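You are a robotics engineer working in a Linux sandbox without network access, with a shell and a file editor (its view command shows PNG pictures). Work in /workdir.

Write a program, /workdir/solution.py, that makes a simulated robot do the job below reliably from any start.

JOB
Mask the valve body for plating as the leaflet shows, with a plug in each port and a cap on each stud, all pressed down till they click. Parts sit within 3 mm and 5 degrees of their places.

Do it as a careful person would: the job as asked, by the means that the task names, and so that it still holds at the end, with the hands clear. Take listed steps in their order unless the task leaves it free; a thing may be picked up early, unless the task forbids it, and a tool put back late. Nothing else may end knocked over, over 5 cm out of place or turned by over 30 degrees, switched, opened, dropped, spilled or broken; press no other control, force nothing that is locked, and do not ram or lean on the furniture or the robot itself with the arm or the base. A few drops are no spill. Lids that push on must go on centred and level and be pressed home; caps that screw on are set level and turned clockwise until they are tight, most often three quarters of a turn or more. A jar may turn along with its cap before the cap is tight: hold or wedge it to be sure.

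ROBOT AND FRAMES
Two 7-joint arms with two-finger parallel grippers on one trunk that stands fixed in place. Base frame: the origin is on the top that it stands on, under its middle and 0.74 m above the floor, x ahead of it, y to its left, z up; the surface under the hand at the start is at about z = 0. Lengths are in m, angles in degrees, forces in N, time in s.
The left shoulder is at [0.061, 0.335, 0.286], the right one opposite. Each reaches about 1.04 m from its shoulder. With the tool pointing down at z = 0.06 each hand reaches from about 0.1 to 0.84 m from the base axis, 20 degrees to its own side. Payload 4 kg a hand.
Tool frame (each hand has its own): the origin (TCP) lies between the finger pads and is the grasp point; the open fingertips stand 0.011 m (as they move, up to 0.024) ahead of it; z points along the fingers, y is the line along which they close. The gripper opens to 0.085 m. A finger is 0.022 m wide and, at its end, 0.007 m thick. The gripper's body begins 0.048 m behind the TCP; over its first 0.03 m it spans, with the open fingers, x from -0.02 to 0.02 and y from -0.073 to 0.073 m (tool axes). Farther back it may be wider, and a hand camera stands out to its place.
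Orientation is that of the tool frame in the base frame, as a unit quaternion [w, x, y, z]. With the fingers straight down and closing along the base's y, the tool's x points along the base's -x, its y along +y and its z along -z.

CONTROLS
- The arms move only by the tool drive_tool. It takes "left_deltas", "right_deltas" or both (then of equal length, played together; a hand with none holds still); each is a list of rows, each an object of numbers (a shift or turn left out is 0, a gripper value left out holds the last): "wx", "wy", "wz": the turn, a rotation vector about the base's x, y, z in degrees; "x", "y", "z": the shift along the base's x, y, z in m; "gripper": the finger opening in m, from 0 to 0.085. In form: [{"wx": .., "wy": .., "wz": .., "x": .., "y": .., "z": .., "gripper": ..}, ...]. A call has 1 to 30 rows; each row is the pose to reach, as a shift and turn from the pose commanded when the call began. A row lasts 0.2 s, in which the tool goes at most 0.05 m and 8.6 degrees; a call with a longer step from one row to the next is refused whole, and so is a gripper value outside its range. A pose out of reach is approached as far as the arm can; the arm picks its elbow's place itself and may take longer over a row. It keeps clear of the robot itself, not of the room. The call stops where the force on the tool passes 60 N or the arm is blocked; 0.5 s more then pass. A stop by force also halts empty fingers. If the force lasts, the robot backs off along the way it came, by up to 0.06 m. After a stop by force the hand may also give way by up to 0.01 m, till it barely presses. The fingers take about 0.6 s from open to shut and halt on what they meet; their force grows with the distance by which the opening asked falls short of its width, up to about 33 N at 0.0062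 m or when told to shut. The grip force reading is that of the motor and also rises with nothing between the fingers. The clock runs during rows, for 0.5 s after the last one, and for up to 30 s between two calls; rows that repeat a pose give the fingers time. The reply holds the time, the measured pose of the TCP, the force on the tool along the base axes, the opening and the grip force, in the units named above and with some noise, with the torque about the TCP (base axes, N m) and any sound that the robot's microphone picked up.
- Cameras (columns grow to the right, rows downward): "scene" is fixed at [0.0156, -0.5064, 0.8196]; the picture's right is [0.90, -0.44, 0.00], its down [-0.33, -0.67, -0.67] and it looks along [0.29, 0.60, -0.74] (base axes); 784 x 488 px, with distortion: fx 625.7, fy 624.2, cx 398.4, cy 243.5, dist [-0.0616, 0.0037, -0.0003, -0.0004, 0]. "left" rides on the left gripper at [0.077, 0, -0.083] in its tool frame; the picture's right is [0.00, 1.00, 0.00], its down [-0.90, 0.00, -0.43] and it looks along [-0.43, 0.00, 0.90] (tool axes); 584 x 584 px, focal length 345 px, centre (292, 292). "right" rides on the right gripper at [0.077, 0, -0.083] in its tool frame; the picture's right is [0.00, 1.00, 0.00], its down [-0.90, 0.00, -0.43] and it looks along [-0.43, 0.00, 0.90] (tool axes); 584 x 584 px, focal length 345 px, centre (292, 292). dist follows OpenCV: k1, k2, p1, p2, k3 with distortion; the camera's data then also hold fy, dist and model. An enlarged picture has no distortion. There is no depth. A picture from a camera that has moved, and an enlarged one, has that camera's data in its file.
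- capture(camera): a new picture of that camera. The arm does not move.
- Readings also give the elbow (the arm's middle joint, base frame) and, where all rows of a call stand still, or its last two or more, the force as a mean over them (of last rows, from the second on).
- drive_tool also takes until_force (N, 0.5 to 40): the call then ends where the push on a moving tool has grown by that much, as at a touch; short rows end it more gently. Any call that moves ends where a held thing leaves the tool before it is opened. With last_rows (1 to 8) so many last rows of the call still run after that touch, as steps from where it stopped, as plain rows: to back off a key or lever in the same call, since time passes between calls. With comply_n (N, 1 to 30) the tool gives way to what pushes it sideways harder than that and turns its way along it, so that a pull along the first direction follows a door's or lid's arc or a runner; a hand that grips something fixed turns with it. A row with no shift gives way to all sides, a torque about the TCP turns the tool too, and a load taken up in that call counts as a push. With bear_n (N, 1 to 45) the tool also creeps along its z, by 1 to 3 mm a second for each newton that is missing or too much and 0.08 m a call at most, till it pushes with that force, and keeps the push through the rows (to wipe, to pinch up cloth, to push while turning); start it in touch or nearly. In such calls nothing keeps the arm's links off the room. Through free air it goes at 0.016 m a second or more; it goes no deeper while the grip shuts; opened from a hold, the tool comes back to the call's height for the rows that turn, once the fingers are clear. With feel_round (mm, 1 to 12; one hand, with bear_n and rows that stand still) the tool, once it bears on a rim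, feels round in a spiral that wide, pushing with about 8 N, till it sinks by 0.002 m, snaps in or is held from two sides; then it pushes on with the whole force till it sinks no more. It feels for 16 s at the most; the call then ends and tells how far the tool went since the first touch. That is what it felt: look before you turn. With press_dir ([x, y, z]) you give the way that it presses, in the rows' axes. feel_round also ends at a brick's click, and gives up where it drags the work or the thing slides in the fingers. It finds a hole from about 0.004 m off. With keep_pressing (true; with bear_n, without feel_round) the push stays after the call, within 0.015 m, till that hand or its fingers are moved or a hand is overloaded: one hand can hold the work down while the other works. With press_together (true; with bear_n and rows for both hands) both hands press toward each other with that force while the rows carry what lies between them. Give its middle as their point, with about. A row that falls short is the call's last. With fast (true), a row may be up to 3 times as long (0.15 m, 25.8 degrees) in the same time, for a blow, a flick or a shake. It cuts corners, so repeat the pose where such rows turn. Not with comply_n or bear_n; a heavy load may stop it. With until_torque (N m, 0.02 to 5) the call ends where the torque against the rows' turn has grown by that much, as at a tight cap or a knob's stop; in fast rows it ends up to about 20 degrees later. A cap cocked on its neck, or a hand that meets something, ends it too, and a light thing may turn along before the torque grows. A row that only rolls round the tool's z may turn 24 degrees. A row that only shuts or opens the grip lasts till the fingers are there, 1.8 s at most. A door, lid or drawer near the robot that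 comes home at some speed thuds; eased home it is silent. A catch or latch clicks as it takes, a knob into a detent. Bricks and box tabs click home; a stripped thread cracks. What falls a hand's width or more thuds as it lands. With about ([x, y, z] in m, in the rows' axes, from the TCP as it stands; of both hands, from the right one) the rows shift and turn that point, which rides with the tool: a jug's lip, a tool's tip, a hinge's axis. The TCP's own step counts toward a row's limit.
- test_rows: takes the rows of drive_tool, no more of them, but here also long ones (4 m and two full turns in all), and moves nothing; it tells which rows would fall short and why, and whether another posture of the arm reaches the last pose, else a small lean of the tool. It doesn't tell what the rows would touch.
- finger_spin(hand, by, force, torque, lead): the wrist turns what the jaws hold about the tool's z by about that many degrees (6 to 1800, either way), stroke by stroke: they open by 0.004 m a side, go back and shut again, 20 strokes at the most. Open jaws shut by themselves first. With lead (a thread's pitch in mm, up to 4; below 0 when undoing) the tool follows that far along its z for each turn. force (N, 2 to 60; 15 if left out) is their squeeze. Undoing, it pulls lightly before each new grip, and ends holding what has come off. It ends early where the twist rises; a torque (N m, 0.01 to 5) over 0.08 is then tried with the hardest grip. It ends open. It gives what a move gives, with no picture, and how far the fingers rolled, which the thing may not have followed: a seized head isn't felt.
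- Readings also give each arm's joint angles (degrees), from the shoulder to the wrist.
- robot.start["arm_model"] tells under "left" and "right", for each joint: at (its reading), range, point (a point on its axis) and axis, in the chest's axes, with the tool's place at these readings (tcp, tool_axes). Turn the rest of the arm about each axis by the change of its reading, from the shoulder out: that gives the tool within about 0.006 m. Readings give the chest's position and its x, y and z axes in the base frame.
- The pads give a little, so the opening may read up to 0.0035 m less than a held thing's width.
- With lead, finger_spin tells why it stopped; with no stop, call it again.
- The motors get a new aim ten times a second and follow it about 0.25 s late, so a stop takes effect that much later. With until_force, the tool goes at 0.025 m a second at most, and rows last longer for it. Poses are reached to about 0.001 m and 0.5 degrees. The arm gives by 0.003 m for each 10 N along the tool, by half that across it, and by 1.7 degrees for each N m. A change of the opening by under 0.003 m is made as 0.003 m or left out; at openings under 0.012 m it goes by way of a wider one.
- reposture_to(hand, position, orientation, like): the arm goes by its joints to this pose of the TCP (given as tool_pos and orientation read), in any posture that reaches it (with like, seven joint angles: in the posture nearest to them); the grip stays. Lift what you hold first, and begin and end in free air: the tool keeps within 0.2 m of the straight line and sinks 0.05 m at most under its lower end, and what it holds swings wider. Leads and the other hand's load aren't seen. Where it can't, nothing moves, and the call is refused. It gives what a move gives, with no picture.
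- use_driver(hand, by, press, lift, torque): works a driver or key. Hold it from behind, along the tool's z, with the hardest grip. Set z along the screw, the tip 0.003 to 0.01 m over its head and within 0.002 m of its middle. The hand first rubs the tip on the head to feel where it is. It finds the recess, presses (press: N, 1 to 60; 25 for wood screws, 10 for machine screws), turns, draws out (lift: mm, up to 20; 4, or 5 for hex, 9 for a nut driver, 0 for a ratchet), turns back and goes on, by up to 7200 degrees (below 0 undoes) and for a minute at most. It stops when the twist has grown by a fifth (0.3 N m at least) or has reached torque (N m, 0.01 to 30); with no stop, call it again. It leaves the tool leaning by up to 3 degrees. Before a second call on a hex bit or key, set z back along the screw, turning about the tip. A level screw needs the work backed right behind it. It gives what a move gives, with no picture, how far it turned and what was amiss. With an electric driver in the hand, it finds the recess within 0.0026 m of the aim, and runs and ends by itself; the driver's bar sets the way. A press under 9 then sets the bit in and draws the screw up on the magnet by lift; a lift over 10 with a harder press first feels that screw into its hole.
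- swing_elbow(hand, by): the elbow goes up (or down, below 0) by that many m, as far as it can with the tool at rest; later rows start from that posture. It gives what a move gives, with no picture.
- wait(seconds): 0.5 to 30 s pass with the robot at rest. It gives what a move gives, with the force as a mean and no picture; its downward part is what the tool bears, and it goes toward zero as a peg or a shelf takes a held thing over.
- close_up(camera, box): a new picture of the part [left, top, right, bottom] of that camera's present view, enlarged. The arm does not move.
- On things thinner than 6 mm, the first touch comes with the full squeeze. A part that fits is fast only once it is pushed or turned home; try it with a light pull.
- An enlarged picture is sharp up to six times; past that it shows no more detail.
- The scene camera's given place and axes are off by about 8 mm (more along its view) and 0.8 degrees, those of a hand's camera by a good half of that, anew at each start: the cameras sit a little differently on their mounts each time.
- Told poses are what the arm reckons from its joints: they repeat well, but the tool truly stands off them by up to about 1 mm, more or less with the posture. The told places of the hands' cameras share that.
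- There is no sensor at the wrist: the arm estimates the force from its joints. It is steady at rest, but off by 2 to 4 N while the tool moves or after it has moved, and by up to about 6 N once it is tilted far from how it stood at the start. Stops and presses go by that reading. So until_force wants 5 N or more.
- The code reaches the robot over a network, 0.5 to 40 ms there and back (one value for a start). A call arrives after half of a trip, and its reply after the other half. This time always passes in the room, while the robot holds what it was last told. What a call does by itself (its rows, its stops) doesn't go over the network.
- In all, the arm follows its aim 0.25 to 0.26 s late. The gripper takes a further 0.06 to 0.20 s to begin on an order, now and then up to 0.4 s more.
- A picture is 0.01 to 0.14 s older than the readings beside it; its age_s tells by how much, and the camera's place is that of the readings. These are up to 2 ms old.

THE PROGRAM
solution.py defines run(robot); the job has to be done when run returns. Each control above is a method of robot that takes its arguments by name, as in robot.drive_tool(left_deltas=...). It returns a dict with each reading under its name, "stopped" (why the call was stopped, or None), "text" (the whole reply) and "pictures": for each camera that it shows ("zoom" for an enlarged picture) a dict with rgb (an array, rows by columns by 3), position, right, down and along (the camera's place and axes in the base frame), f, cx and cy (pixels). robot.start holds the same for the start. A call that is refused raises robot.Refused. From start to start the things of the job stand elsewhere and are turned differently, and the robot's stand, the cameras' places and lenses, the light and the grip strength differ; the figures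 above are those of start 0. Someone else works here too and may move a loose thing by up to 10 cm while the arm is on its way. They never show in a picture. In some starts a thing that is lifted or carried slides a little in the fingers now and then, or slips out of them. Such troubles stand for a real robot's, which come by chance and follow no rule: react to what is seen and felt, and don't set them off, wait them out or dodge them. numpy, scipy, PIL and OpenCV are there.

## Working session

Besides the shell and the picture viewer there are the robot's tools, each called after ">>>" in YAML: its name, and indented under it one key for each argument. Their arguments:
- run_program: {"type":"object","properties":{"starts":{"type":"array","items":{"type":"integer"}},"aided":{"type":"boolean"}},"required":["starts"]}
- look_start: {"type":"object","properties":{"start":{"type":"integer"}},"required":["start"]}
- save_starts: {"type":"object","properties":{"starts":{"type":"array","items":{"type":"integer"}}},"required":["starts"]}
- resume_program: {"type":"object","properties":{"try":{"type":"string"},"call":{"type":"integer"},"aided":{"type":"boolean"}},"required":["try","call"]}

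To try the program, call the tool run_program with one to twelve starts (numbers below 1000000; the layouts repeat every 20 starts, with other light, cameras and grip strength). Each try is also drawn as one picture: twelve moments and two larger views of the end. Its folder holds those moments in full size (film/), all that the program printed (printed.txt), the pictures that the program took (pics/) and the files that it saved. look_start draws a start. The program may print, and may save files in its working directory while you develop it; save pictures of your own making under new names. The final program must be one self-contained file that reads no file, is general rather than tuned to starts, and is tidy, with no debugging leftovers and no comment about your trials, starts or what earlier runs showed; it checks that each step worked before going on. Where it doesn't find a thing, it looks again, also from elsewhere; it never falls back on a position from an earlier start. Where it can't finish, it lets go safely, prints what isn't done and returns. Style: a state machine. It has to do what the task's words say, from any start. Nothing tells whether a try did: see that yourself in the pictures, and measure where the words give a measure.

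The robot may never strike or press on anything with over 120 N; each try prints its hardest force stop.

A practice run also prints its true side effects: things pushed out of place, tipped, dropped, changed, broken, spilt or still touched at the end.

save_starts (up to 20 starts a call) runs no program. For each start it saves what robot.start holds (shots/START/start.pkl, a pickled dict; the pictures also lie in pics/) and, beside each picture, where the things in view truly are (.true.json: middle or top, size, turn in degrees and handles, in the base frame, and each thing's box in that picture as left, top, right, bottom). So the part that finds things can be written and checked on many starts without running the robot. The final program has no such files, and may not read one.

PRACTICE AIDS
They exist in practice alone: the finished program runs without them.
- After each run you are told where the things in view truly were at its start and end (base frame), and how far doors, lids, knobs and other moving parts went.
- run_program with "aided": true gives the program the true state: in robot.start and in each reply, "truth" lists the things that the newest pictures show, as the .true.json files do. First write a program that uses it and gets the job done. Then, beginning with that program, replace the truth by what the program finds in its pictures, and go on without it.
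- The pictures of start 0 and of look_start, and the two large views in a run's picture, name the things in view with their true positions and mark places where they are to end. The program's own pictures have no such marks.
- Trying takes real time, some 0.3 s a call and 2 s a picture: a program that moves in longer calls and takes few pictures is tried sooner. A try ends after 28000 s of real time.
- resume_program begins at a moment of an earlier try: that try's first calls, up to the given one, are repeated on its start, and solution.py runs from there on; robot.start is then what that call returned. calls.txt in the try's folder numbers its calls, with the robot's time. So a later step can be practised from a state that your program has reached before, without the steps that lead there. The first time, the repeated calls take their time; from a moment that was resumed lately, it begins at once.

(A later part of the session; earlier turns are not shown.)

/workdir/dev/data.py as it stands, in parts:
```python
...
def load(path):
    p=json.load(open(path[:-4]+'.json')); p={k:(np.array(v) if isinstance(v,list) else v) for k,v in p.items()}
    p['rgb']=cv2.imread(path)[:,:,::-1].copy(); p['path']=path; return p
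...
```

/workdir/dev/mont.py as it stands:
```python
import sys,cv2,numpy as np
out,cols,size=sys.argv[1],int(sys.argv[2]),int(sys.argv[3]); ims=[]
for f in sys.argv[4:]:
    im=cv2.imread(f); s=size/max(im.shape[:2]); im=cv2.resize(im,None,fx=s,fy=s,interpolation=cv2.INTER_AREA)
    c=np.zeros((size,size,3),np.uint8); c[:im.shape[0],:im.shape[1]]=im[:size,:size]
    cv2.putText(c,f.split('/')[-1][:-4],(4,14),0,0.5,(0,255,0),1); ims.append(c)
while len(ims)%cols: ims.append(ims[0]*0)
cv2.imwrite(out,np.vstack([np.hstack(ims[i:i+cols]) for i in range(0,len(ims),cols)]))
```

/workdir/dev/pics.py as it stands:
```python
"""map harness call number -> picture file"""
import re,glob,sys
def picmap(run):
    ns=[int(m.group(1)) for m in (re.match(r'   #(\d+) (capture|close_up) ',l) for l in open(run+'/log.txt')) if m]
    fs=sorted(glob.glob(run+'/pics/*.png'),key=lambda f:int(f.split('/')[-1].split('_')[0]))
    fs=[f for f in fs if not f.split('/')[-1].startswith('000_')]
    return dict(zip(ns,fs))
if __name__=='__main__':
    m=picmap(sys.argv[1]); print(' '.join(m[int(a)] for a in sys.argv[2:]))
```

>>> run_program:
  starts: [22,23,24,25,26,27,28,29,33,37,38,39]

```text
start 22: the program ran to its end; ended at 858 s after 432 calls; force stops 0; side effects: none; picture: runs/011_start22/film.png
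truly, at the start (base frame, m): valve body middle [0.237, -0.123, 0.032], turned -52.0 degrees; large masking plug middle [0.053, -0.142, 0.01], turned -145.0 degrees; large masking plug middle [0.068, 0.135, 0.01], turned -170.0 degrees; small masking plug middle [0.244, 0.114, 0.009], turned -61.0 degrees; small masking plug middle [0.313, 0.154, 0.009], turned -122.0 degrees; masking cap middle [0.347, -0.277, 0.009], turned 22.0 degrees; masking cap middle [0.126, -0.124, 0.009], turned -75.0 degrees; masking cap middle [0.264, -0.327, 0.009], turned -107.0 degrees; masking leaflet middle [0.514, -0.09, 0.133], turned -99.0 degrees; thumb nut middle [0.317, 0.256, 0.026], turned -90.0 degrees; rod cap middle [0.317, 0.312, 0.028], turned -90.0 degrees; thumb nut middle [0.255, 0.256, 0.026], turned -90.0 degrees; plug holder middle [0.245, 0.05, 0.011], turned -90.0 degrees; cap board middle [0.23, -0.27, 0.012], turned -90.0 degrees; red plug middle [0.32, -0.503, 0.007], turned 90.0 degrees; contact disc middle [0.255, 0.312, 0.022], turned -90.0 degrees
truly, at the end (base frame, m): valve body middle [0.237, -0.123, 0.032], turned -52.0 degrees; large masking plug middle [0.265, -0.125, 0.049], turned -97.0 degrees; large masking plug middle [0.209, -0.122, 0.049], turned -89.0 degrees; small masking plug middle [0.221, -0.067, 0.049], turned 19.0 degrees; small masking plug middle [0.231, -0.15, 0.049], turned 170.0 degrees; masking cap middle [0.286, -0.153, 0.056], turned -114.0 degrees; masking cap middle [0.187, -0.093, 0.056], turned 63.0 degrees; masking cap middle [0.253, -0.179, 0.056], turned -157.0 degrees; cap board middle [0.23, -0.27, 0.012], turned -90.0 degrees; punched panel middle [0.18, 0.76, 0.053], turned -90.0 degrees; punched panel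 middle [0.214, 0.76, 0.053], turned -90.0 degrees; punched panel middle [0.248, 0.76, 0.053], turned -90.0 degrees; barrel gear wheel middle [0.24, 0.59, 0.065], turned -90.0 degrees; punched panel middle [0.282, 0.76, 0.053], turned -90.0 degrees; masking leaflet middle [0.514, -0.09, 0.133], turned -99.0 degrees; punched panel middle [0.316, 0.76, 0.053], turned -90.0 degrees
CALIBRATE: the views of the valve body don't agree
The valve body is masked.

start 23: the program ran to its end; ended at 818 s after 407 calls; force stops 0; side effects: none; picture: runs/011_start23/film.png
truly, at the start (base frame, m): valve body middle [0.18, -0.081, 0.032], turned 18.0 degrees; large masking plug middle [0.356, -0.098, 0.01], turned 70.0 degrees; large masking plug middle [0.094, 0.093, 0.01], turned -144.0 degrees; small masking plug middle [0.161, 0.076, 0.008], turned -27.0 degrees; small masking plug middle [0.247, 0.192, 0.008], turned -21.0 degrees; masking cap middle [0.355, -0.298, 0.009], turned 6.0 degrees; masking cap middle [0.209, -0.271, 0.009], turned -144.0 degrees; masking cap middle [0.302, 0.01, 0.009], turned -75.0 degrees; masking leaflet middle [0.557, -0.149, 0.133], turned -98.0 degrees; cap board middle [0.28, -0.22, 0.012], turned -90.0 degrees; plug holder middle [0.295, 0.1, 0.011], turned -90.0 degrees; red plug middle [0.37, -0.453, 0.007], turned 90.0 degrees; thumb nut middle [0.367, 0.306, 0.026], turned -90.0 degrees; orange plug middle [0.29, -0.483, 0.007], turned 90.0 degrees; black plug middle [0.21, -0.433, 0.007], turned 90.0 degrees; thumb nut middle [0.305, 0.306, 0.026], turned -90.0 degrees
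truly, at the end (base frame, m): valve body middle [0.18, -0.081, 0.032], turned 18.0 degrees; large masking plug middle [0.191, -0.055, 0.049], turned 132.0 degrees; large masking plug middle [0.169, -0.106, 0.049], turned -22.0 degrees; small masking plug middle [0.122, -0.078, 0.049], turned 72.0 degrees; small masking plug middle [0.204, -0.095, 0.049], turned 81.0 degrees; masking cap middle [0.238, -0.084, 0.056], turned 98.0 degrees; masking cap middle [0.225, -0.044, 0.056], turned -55.0 degrees; masking cap middle [0.135, -0.118, 0.056], turned -45.0 degrees; cap board middle [0.28, -0.22, 0.012], turned -90.0 degrees; plug holder middle [0.295, 0.1, 0.011], turned -90.0 degrees; masking leaflet middle [0.557, -0.149, 0.133], turned -98.0 degrees; orange plug middle [0.29, -0.483, 0.007], turned 90.0 degrees; black plug middle [0.21, -0.433, 0.007], turned 90.0 degrees; red plug middle [0.37, -0.453, 0.007], turned 90.0 degrees
The valve body is masked.

start 24: the program ran to its end; ended at 747 s after 403 calls; force stops 0; side effects: none; picture: runs/011_start24/film.png
truly, at the start (base frame, m): valve body middle [0.26, -0.06, 0.032], turned -90.0 degrees; large masking plug middle [0.103, -0.091, 0.01], turned -160.0 degrees; large masking plug middle [0.341, 0.053, 0.01], turned -61.0 degrees; small masking plug middle [0.338, 0.003, 0.009], turned 119.0 degrees; small masking plug middle [0.349, -0.117, 0.008], turned 33.0 degrees; masking cap middle [0.38, -0.166, 0.009], turned -131.0 degrees; masking cap middle [0.384, -0.035, 0.009], turned -17.0 degrees; masking cap middle [0.189, -0.046, 0.009], turned -171.0 degrees; masking leaflet middle [0.541, -0.084, 0.133], turned -98.0 degrees; red plug middle [0.37, -0.453, 0.007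], turned 90.0 degrees; cap board middle [0.28, -0.22, 0.012], turned -90.0 degrees; plug holder middle [0.295, 0.1, 0.011], turned -90.0 degrees; orange plug middle [0.29, -0.483, 0.007], turned 90.0 degrees; thumb nut middle [0.367, 0.306, 0.026], turned -90.0 degrees; thumb nut middle [0.305, 0.306, 0.026], turned -90.0 degrees; thumb nut middle [0.243, 0.306, 0.026], turned -90.0 degrees
truly, at the end (base frame, m): valve body middle [0.26, -0.06, 0.032], turned -90.0 degrees; large masking plug middle [0.239, -0.042, 0.049], turned 49.0 degrees; large masking plug middle [0.281, -0.078, 0.049], turned -130.0 degrees; small masking plug middle [0.281, -0.006, 0.049], turned 141.0 degrees; small masking plug middle [0.239, -0.078, 0.049], turned -49.0 degrees; masking cap middle [0.239, -0.114, 0.056], turned -8.0 degrees; masking cap middle [0.281, -0.114, 0.056], turned -5.0 degrees; masking cap middle [0.239, -0.006, 0.056], turned 27.0 degrees; cap board middle [0.28, -0.22, 0.012], turned -90.0 degrees; plug holder middle [0.295, 0.1, 0.011], turned -90.0 degrees; masking leaflet middle [0.541, -0.084, 0.133], turned -98.0 degrees; orange plug middle [0.29, -0.483, 0.007], turned 90.0 degrees; black plug middle [0.21, -0.433, 0.007], turned 90.0 degrees; red plug middle [0.37, -0.453, 0.007], turned 90.0 degrees
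The valve body is masked.

start 25: the program ran to its end; ended at 658 s after 366 calls; force stops 0; side effects: none; picture: runs/011_start25/film.png
truly, at the start (base frame, m): valve body middle [0.26, 0.04, 0.032], turned -90.0 degrees; large masking plug middle [0.346, -0.009, 0.01], turned -146.0 degrees; large masking plug middle [0.138, -0.032, 0.01], turned -51.0 degrees; small masking plug middle [0.397, -0.089, 0.008], turned 122.0 degrees; small masking plug middle [0.347, 0.058, 0.008], turned -124.0 degrees; masking cap middle [0.184, 0.094, 0.009], turned -101.0 degrees; masking cap middle [0.184, -0.173, 0.009], turned 70.0 degrees; masking cap middle [0.363, -0.211, 0.009], turned -180.0 degrees; masking leaflet middle [0.569, 0.062, 0.133], turned -81.0 degrees; plug holder middle [0.295, 0.2, 0.011], turned -90.0 degrees; cap board middle [0.28, -0.12, 0.012], turned -90.0 degrees; red plug middle [0.37, -0.353, 0.007], turned 90.0 degrees; thumb nut middle [0.367, 0.406, 0.026], turned -90.0 degrees; orange plug middle [0.29, -0.383, 0.007], turned 90.0 degrees; thumb nut middle [0.305, 0.406, 0.026], turned -90.0 degrees; black plug middle [0.21, -0.333, 0.007], turned 90.0 degrees
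truly, at the end (base frame, m): valve body middle [0.26, 0.04, 0.032], turned -90.0 degrees; large masking plug middle [0.281, 0.022, 0.049], turned -133.0 degrees; large masking plug middle [0.239, 0.058, 0.049], turned -101.0 degrees; small masking plug middle [0.239, 0.022, 0.049], turned -25.0 degrees; small masking plug middle [0.281, 0.094, 0.049], turned -51.0 degrees; masking cap middle [0.239, 0.094, 0.056], turned 58.0 degrees; masking cap middle [0.281, -0.014, 0.056], turned -166.0 degrees; masking cap middle [0.239, -0.014, 0.056], turned -8.0 degrees; cap board middle [0.28, -0.12, 0.012], turned -90.0 degrees; plug holder middle [0.295, 0.2, 0.011], turned -90.0 degrees; masking leaflet middle [0.569, 0.062, 0.133], turned -81.0 degrees; orange plug middle [0.29, -0.383, 0.007], turned 90.0 degrees; black plug middle [0.21, -0.333, 0.007], turned 90.0 degrees
The valve body is masked.

start 26: the program ran to its end; ended at 808 s after 429 calls; force stops 0; side effects: none; picture: runs/011_start26/film.png
truly, at the start (base frame, m): valve body middle [0.287, 0.094, 0.032], turned -143.0 degrees; large masking plug middle [0.067, 0.228, 0.01], turned -66.0 degrees; large masking plug middle [0.202, 0.348, 0.01], turned 134.0 degrees; small masking plug middle [0.124, 0.136, 0.009], turned 142.0 degrees; small masking plug middle [0.334, -0.044, 0.008], turned 65.0 degrees; masking cap middle [0.1, -0.103, 0.009], turned -81.0 degrees; masking cap middle [0.154, 0.043, 0.009], turned 95.0 degrees; masking cap middle [0.138, -0.143, 0.009], turned -133.0 degrees; masking leaflet middle [0.501, 0.173, 0.133], turned -94.0 degrees; thumb nut middle [0.317, 0.456, 0.026], turned -90.0 degrees; rod cap middle [0.317, 0.512, 0.028], turned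 -90.0 degrees; contact rod middle [0.317, 0.624, 0.074], turned -90.0 degrees; cap board middle [0.23, -0.07, 0.012], turned -90.0 degrees; bearing bush middle [0.317, 0.568, 0.017], turned -90.0 degrees; thumb nut middle [0.255, 0.456, 0.026], turned -90.0 degrees; contact disc middle [0.255, 0.512, 0.022], turned -90.0 degrees
truly, at the end (base frame, m): valve body middle [0.287, 0.094, 0.032], turned -143.0 degrees; large masking plug middle [0.285, 0.067, 0.049], turned -4.0 degrees; large masking plug middle [0.288, 0.122, 0.049], turned -178.0 degrees; small masking plug middle [0.26, 0.1, 0.049], turned -84.0 degrees; small masking plug middle [0.342, 0.11, 0.049], turned -90.0 degrees; masking cap middle [0.256, 0.045, 0.056], turned 142.0 degrees; masking cap middle [0.317, 0.144, 0.056], turned -40.0 degrees; masking cap middle [0.231, 0.079, 0.056], turned 102.0 degrees; contact rod middle [0.317, 0.624, 0.074], turned -90.0 degrees; cap board middle [0.23, -0.07, 0.012], turned -90.0 degrees; spacer middle [0.193, 0.624, 0.026], turned -90.0 degrees; spacer middle [0.193, 0.568, 0.026], turned -90.0 degrees; plug holder middle [0.245, 0.25, 0.011], turned -90.0 degrees; contact disc middle [0.255, 0.624, 0.022], turned -90.0 degrees; contact disc middle [0.255, 0.568, 0.022], turned -90.0 degrees; spacer middle [0.193, 0.512, 0.026], turned -90.0 degrees
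The valve body is masked.

start 27: the program ran to its end; ended at 788 s after 406 calls; force stops 0; side effects: none; picture: runs/011_start27/film.png
truly, at the start (base frame, m): valve body middle [0.294, -0.057, 0.032], turned 178.0 degrees; large masking plug middle [0.337, 0.142, 0.01], turned 97.0 degrees; large masking plug middle [0.427, -0.31, 0.01], turned -76.0 degrees; small masking plug middle [0.149, 0.029, 0.008], turned -112.0 degrees; small masking plug middle [0.132, -0.147, 0.009], turned 112.0 degrees; masking cap middle [0.198, -0.146, 0.009], turned 166.0 degrees; masking cap middle [0.21, -0.35, 0.009], turned -123.0 degrees; masking cap middle [0.34, -0.174, 0.009], turned 157.0 degrees; masking leaflet middle [0.539, -0.047, 0.133], turned -91.0 degrees; red plug middle [0.37, -0.503, 0.007], turned 90.0 degrees; orange plug middle [0.29, -0.533, 0.007], turned 90.0 degrees; plug holder middle [0.295, 0.05, 0.011], turned -90.0 degrees; cap board middle [0.28, -0.27, 0.012], turned -90.0 degrees; thumb nut middle [0.367, 0.256, 0.026], turned -90.0 degrees
truly, at the end (base frame, m): valve body middle [0.294, -0.057, 0.032], turned 178.0 degrees; large masking plug middle [0.275, -0.077, 0.049], turned 114.0 degrees; large masking plug middle [0.313, -0.036, 0.049], turned 139.0 degrees; small masking plug middle [0.347, -0.08, 0.049], turned 80.0 degrees; small masking plug middle [0.277, -0.035, 0.049], turned 62.0 degrees; masking cap middle [0.349, -0.038, 0.056], turned -75.0 degrees; masking cap middle [0.239, -0.076, 0.056], turned 97.0 degrees; masking cap middle [0.241, -0.034, 0.056], turned -100.0 degrees; plug holder middle [0.295, 0.05, 0.011], turned -90.0 degrees; masking leaflet middle [0.539, -0.047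, 0.133], turned -91.0 degrees; cap board middle [0.28, -0.27, 0.012], turned -90.0 degrees; orange plug middle [0.29, -0.533, 0.007], turned 90.0 degrees; black plug middle [0.21, -0.483, 0.007], turned 90.0 degrees; thumb nut middle [0.243, 0.256, 0.026], turned -90.0 degrees; thumb nut middle [0.305, 0.256, 0.026], turned -90.0 degrees; red plug middle [0.37, -0.503, 0.007], turned 90.0 degrees
PICK: the right hand didn't get hold of the cap
The valve body is masked.

start 28: the program ran to its end; ended at 904 s after 482 calls; force stops 0; side effects: none; picture: runs/011_start28/film.png
truly, at the start (base frame, m): valve body middle [0.31, -0.002, 0.032], turned -145.0 degrees; large masking plug middle [0.194, 0.136, 0.01], turned -99.0 degrees; large masking plug middle [0.392, 0.162, 0.01], turned -17.0 degrees; small masking plug middle [0.197, 0.022, 0.008], turned -37.0 degrees; small masking plug middle [0.322, 0.12, 0.008], turned -36.0 degrees; masking cap middle [0.292, -0.208, 0.008], turned -21.0 degrees; masking cap middle [0.146, -0.162, 0.008], turned -168.0 degrees; masking cap middle [0.267, 0.146, 0.009], turned -128.0 degrees; masking leaflet middle [0.542, 0.042, 0.133], turned -93.0 degrees; thumb nut middle [0.367, 0.406, 0.026], turned -90.0 degrees; plug holder middle [0.295, 0.2, 0.011], turned -90.0 degrees; thumb nut middle [0.305, 0.406, 0.026], turned -90.0 degrees; rod cap middle [0.367, 0.462, 0.028], turned -90.0 degrees; cap board middle [0.23, -0.158, 0.012], turned -98.0 degrees; red plug middle [0.37, -0.353, 0.007], turned 90.0 degrees; contact disc middle [0.305, 0.462, 0.022], turned -90.0 degrees
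truly, at the end (base frame, m): valve body middle [0.31, -0.002, 0.032], turned -145.0 degrees; large masking plug middle [0.313, 0.026, 0.049], turned -156.0 degrees; large masking plug middle [0.308, -0.03, 0.049], turned 174.0 degrees; small masking plug middle [0.367, 0.012, 0.049], turned -91.0 degrees; small masking plug middle [0.283, 0.005, 0.049], turned 105.0 degrees; masking cap middle [0.343, 0.046, 0.056], turned -49.0 degrees; masking cap middle [0.278, -0.05, 0.056], turned 133.0 degrees; masking cap middle [0.254, -0.016, 0.056], turned -84.0 degrees; cap board middle [0.23, -0.158, 0.012], turned -98.0 degrees; contact rod middle [0.367, 0.574, 0.074], turned -90.0 degrees; plug holder middle [0.295, 0.2, 0.011], turned -90.0 degrees; masking leaflet middle [0.542, 0.042, 0.133], turned -93.0 degrees; contact disc middle [0.305, 0.518, 0.022], turned -90.0 degrees; parts board middle [0.305, 0.49, 0.013], turned -90.0 degrees; contact disc middle [0.305, 0.462, 0.022], turned -90.0 degrees; bearing bush middle [0.367, 0.518, 0.017], turned -90.0 degrees
PICK: the left hand didn't get hold of the cap
The valve body is masked.

start 29: the program ran to its end; ended at 1215 s after 601 calls; force stops 0; side effects: none; picture: runs/011_start29/film.png
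truly, at the start (base frame, m): valve body middle [0.239, 0.07, 0.032], turned -2.0 degrees; large masking plug middle [0.345, -0.052, 0.01], turned -140.0 degrees; large masking plug middle [0.024, 0.116, 0.01], turned -72.0 degrees; small masking plug middle [0.118, 0.021, 0.009], turned -95.0 degrees; small masking plug middle [0.324, 0.16, 0.008], turned 133.0 degrees; masking cap middle [0.181, -0.174, 0.009], turned 66.0 degrees; masking cap middle [0.276, -0.166, 0.009], turned 142.0 degrees; masking cap middle [0.093, 0.135, 0.009], turned 81.0 degrees; masking leaflet middle [0.508, 0.052, 0.133], turned -90.0 degrees; thumb nut middle [0.317, 0.406, 0.026], turned -90.0 degrees; rod cap middle [0.317, 0.462, 0.028], turned -90.0 degrees; contact rod middle [0.317, 0.574, 0.074], turned -90.0 degrees; cap board middle [0.23, -0.12, 0.012], turned -90.0 degrees; bearing bush middle [0.317, 0.518, 0.017], turned -90.0 degrees; thumb nut middle [0.255, 0.406, 0.026], turned -90.0 degrees; contact disc middle [0.255, 0.462, 0.022], turned -90.0 degrees
truly, at the end (base frame, m): valve body middle [0.239, 0.07, 0.032], turned -2.0 degrees; large masking plug middle [0.258, 0.09, 0.049], turned -44.0 degrees; large masking plug middle [0.22, 0.05, 0.049], turned -14.0 degrees; small masking plug middle [0.186, 0.093, 0.049], turned 76.0 degrees; small masking plug middle [0.256, 0.048, 0.049], turned 84.0 degrees; masking cap middle [0.292, 0.047, 0.056], turned 125.0 degrees; masking cap middle [0.294, 0.088, 0.056], turned -130.0 degrees; masking cap middle [0.184, 0.051, 0.056], turned -65.0 degrees; masking leaflet middle [0.508, 0.052, 0.133], turned -90.0 degrees; cap board middle [0.23, -0.121, 0.012], turned -91.0 degrees; plug holder middle [0.258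, 0.235, 0.011], turned -120.0 degrees; orange plug middle [0.24, -0.383, 0.007], turned 90.0 degrees; thumb nut middle [0.317, 0.406, 0.026], turned -90.0 degrees; thumb nut middle [0.255, 0.406, 0.026], turned -90.0 degrees; black plug middle [0.16, -0.333, 0.007], turned 90.0 degrees; thumb nut middle [0.193, 0.406, 0.026], turned -90.0 degrees
HAND_OVER: the right hand was stopped: stopped (right hand): the held thing left the tool; the commanded pose is now the measured one
The valve body is masked.

start 33: the program ran to its end; ended at 789 s after 420 calls; force stops 0; side effects: none; picture: runs/011_start33/film.png
truly, at the start (base frame, m): valve body middle [0.159, -0.003, 0.032], turned 151.0 degrees; large masking plug middle [0.286, 0.057, 0.01], turned -59.0 degrees; large masking plug middle [0.349, -0.035, 0.01], turned 126.0 degrees; small masking plug middle [0.136, 0.252, 0.009], turned -179.0 degrees; small masking plug middle [0.245, 0.246, 0.009], turned -92.0 degrees; masking cap middle [0.132, -0.153, 0.009], turned 132.0 degrees; masking cap middle [0.303, -0.043, 0.009], turned -46.0 degrees; masking cap middle [0.353, -0.179, 0.009], turned 61.0 degrees; masking leaflet middle [0.51, -0.065, 0.133], turned -83.0 degrees; thumb nut middle [0.317, 0.356, 0.026], turned -90.0 degrees; rod cap middle [0.317, 0.412, 0.028], turned -90.0 degrees; thumb nut middle [0.255, 0.356, 0.026], turned -90.0 degrees; contact rod middle [0.317, 0.524, 0.074], turned -90.0 degrees; bearing bush middle [0.317, 0.468, 0.017], turned -90.0 degrees; contact disc middle [0.255, 0.412, 0.022], turned -90.0 degrees; parts board middle [0.255, 0.44, 0.013], turned -90.0 degrees
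truly, at the end (base frame, m): valve body middle [0.159, -0.003, 0.032], turned 151.0 degrees; large masking plug middle [0.133, -0.013, 0.049], turned 88.0 degrees; large masking plug middle [0.185, 0.007, 0.049], turned 117.0 degrees; small masking plug middle [0.197, -0.047, 0.049], turned 69.0 degrees; small masking plug middle [0.154, 0.024, 0.049], turned -145.0 degrees; masking cap middle [0.217, -0.011, 0.056], turned -102.0 degrees; masking cap middle [0.122, 0.041, 0.056], turned 29.0 degrees; masking cap middle [0.102, 0.005, 0.056], turned -82.0 degrees; plug holder middle [0.245, 0.15, 0.011], turned -90.0 degrees; contact rod middle [0.317, 0.524, 0.074], turned -90.0 degrees; barrel gear wheel middle [0.24, 0.69, 0.065], turned -90.0 degrees; spacer middle [0.193, 0.524, 0.026], turned -90.0 degrees; contact disc middle [0.255, 0.524, 0.022], turned -90.0 degrees; spacer middle [0.193, 0.468, 0.026], turned -90.0 degrees; cap board middle [0.23, -0.17, 0.012], turned -90.0 degrees; contact disc middle [0.255, 0.468, 0.022], turned -90.0 degrees
PICK: the right hand didn't get hold of the cap
The valve body is masked.

start 37: the program ran to its end; ended at 831 s after 447 calls; force stops 0; side effects: none; picture: runs/011_start37/film.png
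truly, at the start (base frame, m): valve body middle [0.229, -0.295, 0.032], turned -180.0 degrees; large masking plug middle [0.227, 0.273, 0.01], turned -124.0 degrees; large masking plug middle [0.125, 0.004, 0.01], turned -122.0 degrees; small masking plug middle [0.18, 0.078, 0.008], turned -40.0 degrees; small masking plug middle [0.209, 0.014, 0.008], turned -4.0 degrees; masking cap middle [0.276, 0.039, 0.009], turned -31.0 degrees; masking cap middle [0.342, -0.212, 0.009], turned 165.0 degrees; masking cap middle [0.2, -0.024, 0.009], turned 24.0 degrees; masking leaflet middle [0.518, 0.056, 0.133], turned -100.0 degrees; red plug middle [0.32, -0.403, 0.007], turned 90.0 degrees; orange plug middle [0.24, -0.433, 0.007], turned 90.0 degrees; cap board middle [0.23, -0.17, 0.012], turned -90.0 degrees; plug holder middle [0.245, 0.15, 0.011], turned -90.0 degrees
truly, at the end (base frame, m): valve body middle [0.229, -0.294, 0.032], turned -180.0 degrees; large masking plug middle [0.247, -0.273, 0.049], turned 146.0 degrees; large masking plug middle [0.211, -0.315, 0.049], turned -62.0 degrees; small masking plug middle [0.211, -0.273, 0.049], turned -117.0 degrees; small masking plug middle [0.283, -0.315, 0.049], turned 76.0 degrees; masking cap middle [0.175, -0.274, 0.056], turned -97.0 degrees; masking cap middle [0.283, -0.273, 0.056], turned 122.0 degrees; masking cap middle [0.175, -0.316, 0.056], turned -31.0 degrees; black plug middle [0.16, -0.383, 0.007], turned 90.0 degrees; cap board middle [0.23, -0.17, 0.012], turned -90.0 degrees; orange plug middle [0.24, -0.433, 0.007], turned 90.0 degrees; red plug middle [0.32, -0.403, 0.007], turned 90.0 degrees
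PICK: the right hand didn't get hold of the cap
The valve body is masked.

start 38: the program ran to its end; ended at 872 s after 473 calls; force stops 0; side effects: none; picture: runs/011_start38/film.png
truly, at the start (base frame, m): valve body middle [0.321, 0.077, 0.032], turned -177.0 degrees; large masking plug middle [0.207, 0.161, 0.01], turned -155.0 degrees; large masking plug middle [0.336, -0.083, 0.01], turned 24.0 degrees; small masking plug middle [0.166, 0.017, 0.009], turned 61.0 degrees; small masking plug middle [0.099, 0.015, 0.008], turned 145.0 degrees; masking cap middle [0.319, -0.007, 0.009], turned 54.0 degrees; masking cap middle [0.202, -0.076, 0.009], turned 111.0 degrees; masking cap middle [0.134, -0.086, 0.023], turned 126.0 degrees; masking leaflet middle [0.566, 0.068, 0.133], turned -92.0 degrees; plug holder middle [0.295, 0.2, 0.011], turned -90.0 degrees; red plug middle [0.37, -0.353, 0.007], turned 90.0 degrees; thumb nut middle [0.367, 0.406, 0.026], turned -90.0 degrees; thumb nut middle [0.305, 0.406, 0.026], turned -90.0 degrees; rod cap middle [0.367, 0.462, 0.028], turned -90.0 degrees; thumb nut middle [0.243, 0.406, 0.026], turned -90.0 degrees; contact disc middle [0.305, 0.462, 0.022], turned -90.0 degrees
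truly, at the end (base frame, m): valve body middle [0.321, 0.077, 0.032], turned -177.0 degrees; large masking plug middle [0.304, 0.055, 0.049], turned -61.0 degrees; large masking plug middle [0.338, 0.099, 0.049], turned 146.0 degrees; small masking plug middle [0.376, 0.059, 0.049], turned -122.0 degrees; small masking plug middle [0.302, 0.097, 0.049], turned -158.0 degrees; masking cap middle [0.374, 0.101, 0.056], turned 128.0 degrees; masking cap middle [0.268, 0.053, 0.056], turned 76.0 degrees; masking cap middle [0.266, 0.095, 0.056], turned 67.0 degrees; plug holder middle [0.295, 0.2, 0.011], turned -90.0 degrees; spacer middle [0.243, 0.574, 0.026], turned -90.0 degrees; contact rod middle [0.367, 0.574, 0.074], turned -90.0 degrees; spacer middle [0.243, 0.518, 0.026], turned -90.0 degrees; contact disc middle [0.305, 0.574, 0.022], turned -90.0 degrees; barrel gear wheel middle [0.29, 0.74, 0.065], turned -90.0 degrees; masking leaflet middle [0.566, 0.068, 0.133], turned -92.0 degrees; cap board middle [0.147, -0.105, 0.012], turned -99.0 degrees
The valve body is masked.

start 39: the program ran to its end; ended at 845 s after 452 calls; force stops 0; side effects: none; picture: runs/011_start39/film.png
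truly, at the start (base frame, m): valve body middle [0.335, -0.15, 0.032], turned -96.0 degrees; large masking plug middle [0.09, 0.05, 0.01], turned -69.0 degrees; large masking plug middle [0.156, -0.214, 0.01], turned 100.0 degrees; small masking plug middle [0.324, 0.136, 0.008], turned 36.0 degrees; small masking plug middle [0.388, 0.018, 0.008], turned 91.0 degrees; masking cap middle [0.168, -0.078, 0.009], turned 27.0 degrees; masking cap middle [0.228, -0.289, 0.023], turned 141.0 degrees; masking cap middle [0.194, -0.021, 0.009], turned -112.0 degrees; masking leaflet middle [0.551, -0.106, 0.133], turned -85.0 degrees; red plug middle [0.37, -0.503, 0.007], turned 90.0 degrees; orange plug middle [0.29, -0.533, 0.007], turned 90.0 degrees; plug holder middle [0.295, 0.05, 0.011], turned -90.0 degrees; cap board middle [0.292, -0.306, 0.012], turned -115.0 degrees; thumb nut middle [0.367, 0.256, 0.026], turned -90.0 degrees
truly, at the end (base frame, m): valve body middle [0.335, -0.15, 0.032], turned -96.0 degrees; large masking plug middle [0.316, -0.13, 0.049], turned -84.0 degrees; large masking plug middle [0.354, -0.171, 0.049], turned -159.0 degrees; small masking plug middle [0.313, -0.166, 0.049], turned 147.0 degrees; small masking plug middle [0.362, -0.099, 0.049], turned 138.0 degrees; masking cap middle [0.351, -0.206, 0.056], turned 13.0 degrees; masking cap middle [0.32, -0.095, 0.056], turned -37.0 degrees; masking cap middle [0.309, -0.202, 0.056], turned 147.0 degrees; cap board middle [0.292, -0.306, 0.012], turned -115.0 degrees; masking leaflet middle [0.551, -0.106, 0.133], turned -85.0 degrees; barrel gear wheel middle [0.29, 0.59, 0.065], turned -90.0 degrees; plug holder middle [0.295, 0.05, 0.011], turned -90.0 degrees; contact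 rod middle [0.367, 0.424, 0.074], turned -90.0 degrees; contact disc middle [0.305, 0.424, 0.022], turned -90.0 degrees; black plug middle [0.21, -0.483, 0.007], turned 90.0 degrees; red plug middle [0.37, -0.503, 0.007], turned 90.0 degrees
The valve body is masked.
```

```bash
cd /workdir && cp solution.py dev/solution_011_dev.py && cp -r dev/src dev/src_011; for d in runs/011*; do echo $d $(tail -1 $d/log.txt) putdowns $(grep -c "== PUT_DOWN" $d/log.txt) tamp $(grep -c "== TAMP" $d/log.txt) survey $(grep -c "== SURVEY" $d/log.txt) insp $(grep -c "== INSPECT" $d/log.txt) feel $(grep -c "feel_round" $d/log.txt) refused $(grep -c "REFUSED" $d/log.txt) test $(grep -c " TEST " $d/log.txt) align $(grep -c "== ALIGN" $d/log.txt) flip $(grep -c "faces_right_way False" $d/log.txt); done; grep -B8 "didn't get hold" runs/011*/log.txt | cut -c1-200 | sed 's/runs.011_//;s/.log.txt//'
```

```text
runs/011_start22 real 1219 cpu 40 putdowns 1 tamp 0 survey 1 insp 8 feel 2 refused 1 test 0 align 7 flip 1
runs/011_start23 real 1162 cpu 32 putdowns 0 tamp 0 survey 1 insp 7 feel 2 refused 1 test 0 align 7 flip 2
runs/011_start24 real 1095 cpu 49 putdowns 1 tamp 0 survey 1 insp 8 feel 2 refused 0 test 0 align 7 flip 4
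runs/011_start25 real 922 cpu 27 putdowns 0 tamp 0 survey 1 insp 7 feel 2 refused 0 test 0 align 7 flip 0
runs/011_start26 real 1150 cpu 39 putdowns 1 tamp 0 survey 1 insp 8 feel 2 refused 1 test 0 align 7 flip 2
runs/011_start27 real 1163 cpu 33 putdowns 0 tamp 0 survey 1 insp 9 feel 3 refused 0 test 1 align 7 flip 3
runs/011_start28 real 1280 cpu 57 putdowns 3 tamp 0 survey 1 insp 12 feel 1 refused 0 test 0 align 7 flip 1
runs/011_start29 real 1717 cpu 130 putdowns 5 tamp 0 survey 3 insp 16 feel 2 refused 0 test 0 align 7 flip 4
runs/011_start33 real 1150 cpu 37 putdowns 1 tamp 0 survey 1 insp 9 feel 0 refused 0 test 0 align 7 flip 0
runs/011_start37 real 1153 cpu 37 putdowns 1 tamp 0 survey 1 insp 10 feel 1 refused 0 test 0 align 7 flip 0
runs/011_start38 real 1279 cpu 63 putdowns 4 tamp 0 survey 1 insp 11 feel 1 refused 0 test 0 align 7 flip 1
runs/011_start39 real 1167 cpu 41 putdowns 2 tamp 0 survey 1 insp 10 feel 2 refused 0 test 0 align 7 flip 1
start27-   #247 repos r t495 [ 328.6 -170.3  206.9] F [1.5, 0.1, 0.2] w20.8    q [ 30   7   0 118   0  53 127]
start27-   #249 drive r t497 [ 328.3 -171.3  104.8] F [0.7, 1.1, 0.6] w28.8    q 
start27-   #250 close_up right
start27-   fit_part cap m1.00 mid [ 339.86 -174.46    8.7 ] axis [ 0.92 -0.38  0.02] low -0.1 d [ 0.27  0.91 -0.13] (0.0s)
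start27-   faces_right_way True (0.1s)
start27-   #251 drive r t500 [ 329.1 -169.9   57.4] F [0.2, 2.6, -0.2] w28.8 {'until_force': 10}   q 
start27-   #252 drive r t502 [ 329.1 -169.7   26.2] F [1.1, -0.4, -0.7] w28.8 {'until_force': 10}   q 
start27-   #253 drive r t503 [ 328.4 -170.3   26.3] F [1.0, 0.1, -0.8] w0.0    q 
start27:!! SETBACK pick the right hand didn't get hold of the cap
--
start28-   #270 repos l t518 [259.  135.7 207. ] F [-1.4, 2.1, 2.5] w31.4    q [ 43   3  -1 123   0  52  83]
start28-   #272 drive l t520 [258.4 136.1 104.9] F [-0.9, 0.5, 0.5] w28.9    q 
start28-   #273 close_up left
start28-   fit_part cap m1.00 mid [266.76 145.76   8.65] axis [ 0.61  0.79 -0.02] low -0.1 d [ 0.74  0.32 -0.13] (0.0s)
start28-   faces_right_way True (0.1s)
start28-   #274 drive l t523 [258.9 136.5  56.6] F [-1.4, 1.2, 1.4] w28.9 {'until_force': 10}   q 
start28-   #275 drive l t525 [259.1 136.2  27.1] F [-0.3, 2.6, 1.4] w28.9 {'until_force': 10}   q 
start28-   #276 drive l t526 [259.2 136.3  27. ] F [-0.6, 2.0, 1.1] w0.0    q 
start28:!! SETBACK pick the left hand didn't get hold of the cap
--
start33-   #321 repos r t631 [311.8 -52.7 206.7] F [-1.1, -0.1, 0.9] w25.5    q [ 48  15   1 108   0  55 -93]
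start33-   #323 drive r t632 [312.4 -53.  104.9] F [0.1, 0.4, 1.7] w28.9    q 
start33-   #324 close_up right
start33-   fit_part cap m1.00 mid [303.18 -43.44   8.59] axis [-0.69  0.72 -0.01] low -0.1 d [-0.58  0.73 -0.08] (0.0s)
start33-   faces_right_way True (0.1s)
start33-   #325 drive r t635 [311.8 -52.2  56.8] F [0.0, 0.9, 0.7] w28.9 {'until_force': 10}   q 
start33-   #326 drive r t637 [311.1 -52.1  27.1] F [-0.4, -0.6, 1.3] w28.9 {'until_force': 10}   q 
start33-   #327 drive r t638 [311.1 -52.1  27.1] F [-0.5, -0.7, 1.3] w0.0    q 
start33:!! SETBACK pick the right hand didn't get hold of the cap
--
start37-   #382 repos r t722 [286.2  33.9 206.8] F [0.0, -3.3, 1.3] w31.3    q [ 56  22  -1  98   0  59 -90]
start37-   #384 drive r t723 [285.8  34.  104.9] F [0.3, 0.0, 1.0] w28.4    q 
start37-   #385 close_up right
start37-   fit_part cap m1.00 mid [276.75  39.44   8.49] axis [-0.85  0.52 -0.  ] low -0.0 d [ 0.73 -0.65 -0.02] (0.0s)
start37-   faces_right_way True (0.1s)
start37-   #386 drive r t726 [287.4  32.7  57.1] F [1.7, -1.2, 0.2] w28.4 {'until_force': 10}   q 
start37-   #387 drive r t728 [287.2  33.2  26.8] F [0.3, -2.3, 0.0] w28.4 {'until_force': 10}   q 
start37-   #388 drive r t729 [287.2  33.2  26.7] F [0.3, -2.3, 0.0] w0.0    q 
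start37:!! SETBACK pick the right hand didn't get hold of the cap
```

```bash
cd /workdir && python3 - <<'E'
import json,glob
for s in (9,):
    for f in glob.glob(f'shots/{s}/**/*.true.json',recursive=True):
        T=json.load(open(f)); T=T if isinstance(T,list) else T.get('things',T)
        for t in T:
            if 'holder' in t['name'] or 'cap board' in t['name']: print(f,t)
E
grep -v "^   #.*repos\|covered\|fit_part" runs/011_start29/log.txt | awk '/SETBACK/{p=1} p' | cut -c1-190 | head -70
```

```text
shots/9/pics/000_scene.true.json {'name': 'cap board', 'centre': [0.23, -0.12, 0.012], 'size': [0.05, 0.14, 0.024], 'yaw': -90.0, 'tilt': 0, 'foot_top_z': [0.0, 0.024], 'box': [497, 345, 566, 415]}
shots/9/pics/000_right.true.json {'name': 'cap board', 'centre': [0.23, -0.12, 0.012], 'size': [0.05, 0.14, 0.024], 'yaw': -90.0, 'tilt': 0, 'foot_top_z': [0.0, 0.024], 'box': [149, 0, 220, 6]}
shots/9/pics/000_left.true.json {'name': 'cap board', 'centre': [0.23, -0.12, 0.012], 'size': [0.05, 0.14, 0.024], 'yaw': -90.0, 'tilt': 0, 'foot_top_z': [0.0, 0.024]}
!! SETBACK hand_over the right hand was stopped: stopped (right hand): the held thing left the tool; the commanded pose is now the measured one
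== RECOVER site 3 right call 253 real 655
   #254 drive r t507 [ 312.4 -140.6  254.2] F [-0.9, 2.0, 0.1] w0.0    q 
== CHOOSE site 3 right call 254 real 656
== SURVEY site 3 right call 254 real 656
   #257 capture right
   #259 capture right
   #267 capture left
   #269 capture left
   find_leaflet [0.41 0.05 0.  ] half [0.1  0.22 0.15] (0.6s)
   search_valve [237.  71.  42.] yaw -2.0 (0.5s)
   spots [('large plug', [0.32, -0.368]), ('small plug', [0.283, -0.092]), ('cap', [0.275, -0.164]), ('cap', [0.181, -0.175]), ('cap', [0.094, 0.133])]
== CHOOSE site 3 left call 269 real 701
== INSPECT site 3 left call 269 real 701
   #276 capture right
   search_valve [238.  71.  42.] yaw -2.0 (0.5s)
   #277 close_up right
   #279 close_up right
   find_part small plug m1.00 mid [284.93 -92.17  20.14] axis [-0.12  0.5  -0.86] low 0.0 (0.6s)
== PLAN site 3 right call 279 real 729
   best_grasp None (10.8s)
== CHOOSE site 3 right call 279 real 741
== INSPECT site 3 right call 279 real 741
   #281 capture right
   search_valve [239.  71.  42.] yaw -2.0 (0.5s)
   #282 close_up right
   #284 close_up right
   find_part small plug m1.00 mid [285.11 -92.74  20.1 ] axis [-0.12  0.51 -0.85] low 0.0 (0.6s)
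== PLAN site 3 right call 284 real 758
   best_grasp None (11.0s)
   best_grasp None (10.0s)
== CHOOSE site 3 right call 284 real 780
== SURVEY site 3 right call 284 real 780
   #287 capture right
   #289 capture right
   #291 capture right
   #299 capture left
   #301 capture left
   #303 capture left
   find_leaflet [0.41 0.05 0.  ] half [0.1  0.22 0.15] (0.7s)
   search_valve [237.  71.  42.] yaw -2.0 (0.5s)
   spots [('large plug', [0.319, -0.366]), ('small plug', [0.282, -0.092]), ('cap', [0.275, -0.164]), ('cap', [0.181, -0.175]), ('cap', [0.094, 0.134])]
== CHOOSE site 3 left call 303 real 843
== INSPECT site 3 left call 303 real 843
   #310 capture right
   search_valve [239.  71.  42.] yaw -2.0 (0.5s)
   #311 close_up right
   #313 close_up right
   find_part small plug m1.00 mid [285.28 -92.26  20.12] axis [-0.12  0.5  -0.86] low 0.0 (0.6s)
== PLAN site 3 right call 313 real 870
   best_grasp None (10.5s)
== CHOOSE site 3 right call 313 real 881
== INSPECT site 3 right call 313 real 881
   #315 capture right
   search_valve [238.  71.  42.] yaw -2.0 (0.4s)
   #316 close_up right
   #318 close_up right
   find_part small plug m1.00 mid [284.95 -92.85  20.07] axis [-0.12  0.51 -0.85] low 0.0 (0.6s)
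== PLAN site 3 right call 318 real 897
   best_grasp right cost 10.6 w12 open24 lean 12 mid [15.45 -1.55 12.16] axis [-0.68  0.12  0.73] (10.4s)
== PICK site 3 right call 318 real 908
   #322 drive r t707 [283.5 -58.8 105.3] F [-0.5, -0.8, -0.5] w24.1    q 
   #323 close_up right
   #324 drive r t709 [283.2 -69.3  57.9] F [-0.1, 0.9, 0.2] w24.1 {'until_force': 10}   q 
   #325 drive r t711 [282.9 -74.7  28.9] F [0.6, -1.2, 0.3] w24.1 {'until_force': 10}   q 
   #326 drive r t712 [282.9 -74.7  28.9] F [0.5, -0.8, -0.2] w11.6    q 
   #327 drive r t714 [284.  -68.8  58.4] F [0.1, -1.0, -3.1] w11.6 {'until_force': 15}   q 
   #328 drive r t716 [283.5 -38.2 205.2] F [-0.5, -1.4, -1.7] w11.6    q 
== PUT_DOWN site 3 right call 328 real 940
   #331 capture right
```

```bash
cd /workdir && ls runs/011_start29/pics/*.png | head -8; python3 dev/mont.py dev/a.png 3 584 $(ls runs/011_start29/pics/*.png | grep -v zoom | sed -n '4,7p') $(python3 dev/pics.py runs/011_start29 277 279); for s in 27 28 33 37; do grep -A22 "didn't get hold" runs/011_start$s/log.txt | grep "find_part\|spots\|drive" | cut -c1-150; done
```

```text
runs/011_start29/pics/000_left.png
runs/011_start29/pics/000_right.png
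runs/011_start29/pics/000_scene.png
runs/011_start29/pics/016_left.png
runs/011_start29/pics/018_left.png
runs/011_start29/pics/030_right.png
runs/011_start29/pics/032_right.png
runs/011_start29/pics/036_zoom.png
   #254 drive r t505 [ 328.3 -170.3  210.5] F [0.6, 0.9, -1.7] w0.0    q 
   find_part cap m0.81 mid [ 197.35 -147.36    8.6 ] axis [ 0.97 -0.24  0.01] low 0.0 (0.6s)
   #277 drive l t528 [260.4 136.  210.2] F [-1.7, 1.1, 0.2] w0.0    q 
   find_part cap m0.96 mid [ 292.15 -208.9     8.67] axis [-0.36 -0.93  0.01] low 0.0 (0.5s)
   #328 drive r t640 [310.9 -52.4 210.3] F [-0.2, 0.3, 0.0] w0.0    q 
   find_part cap m0.98 mid [ 352.51 -180.15    8.94] axis [-0.48 -0.88  0.03] low 0.0 (0.5s)
   #336 drive r t654 [ 358.  -168.9  105.4] F [0.3, -0.1, 1.3] w28.9    q 
   #389 drive r t731 [286.8  33.8 210.1] F [-0.3, -1.9, 0.2] w0.0    q 
```

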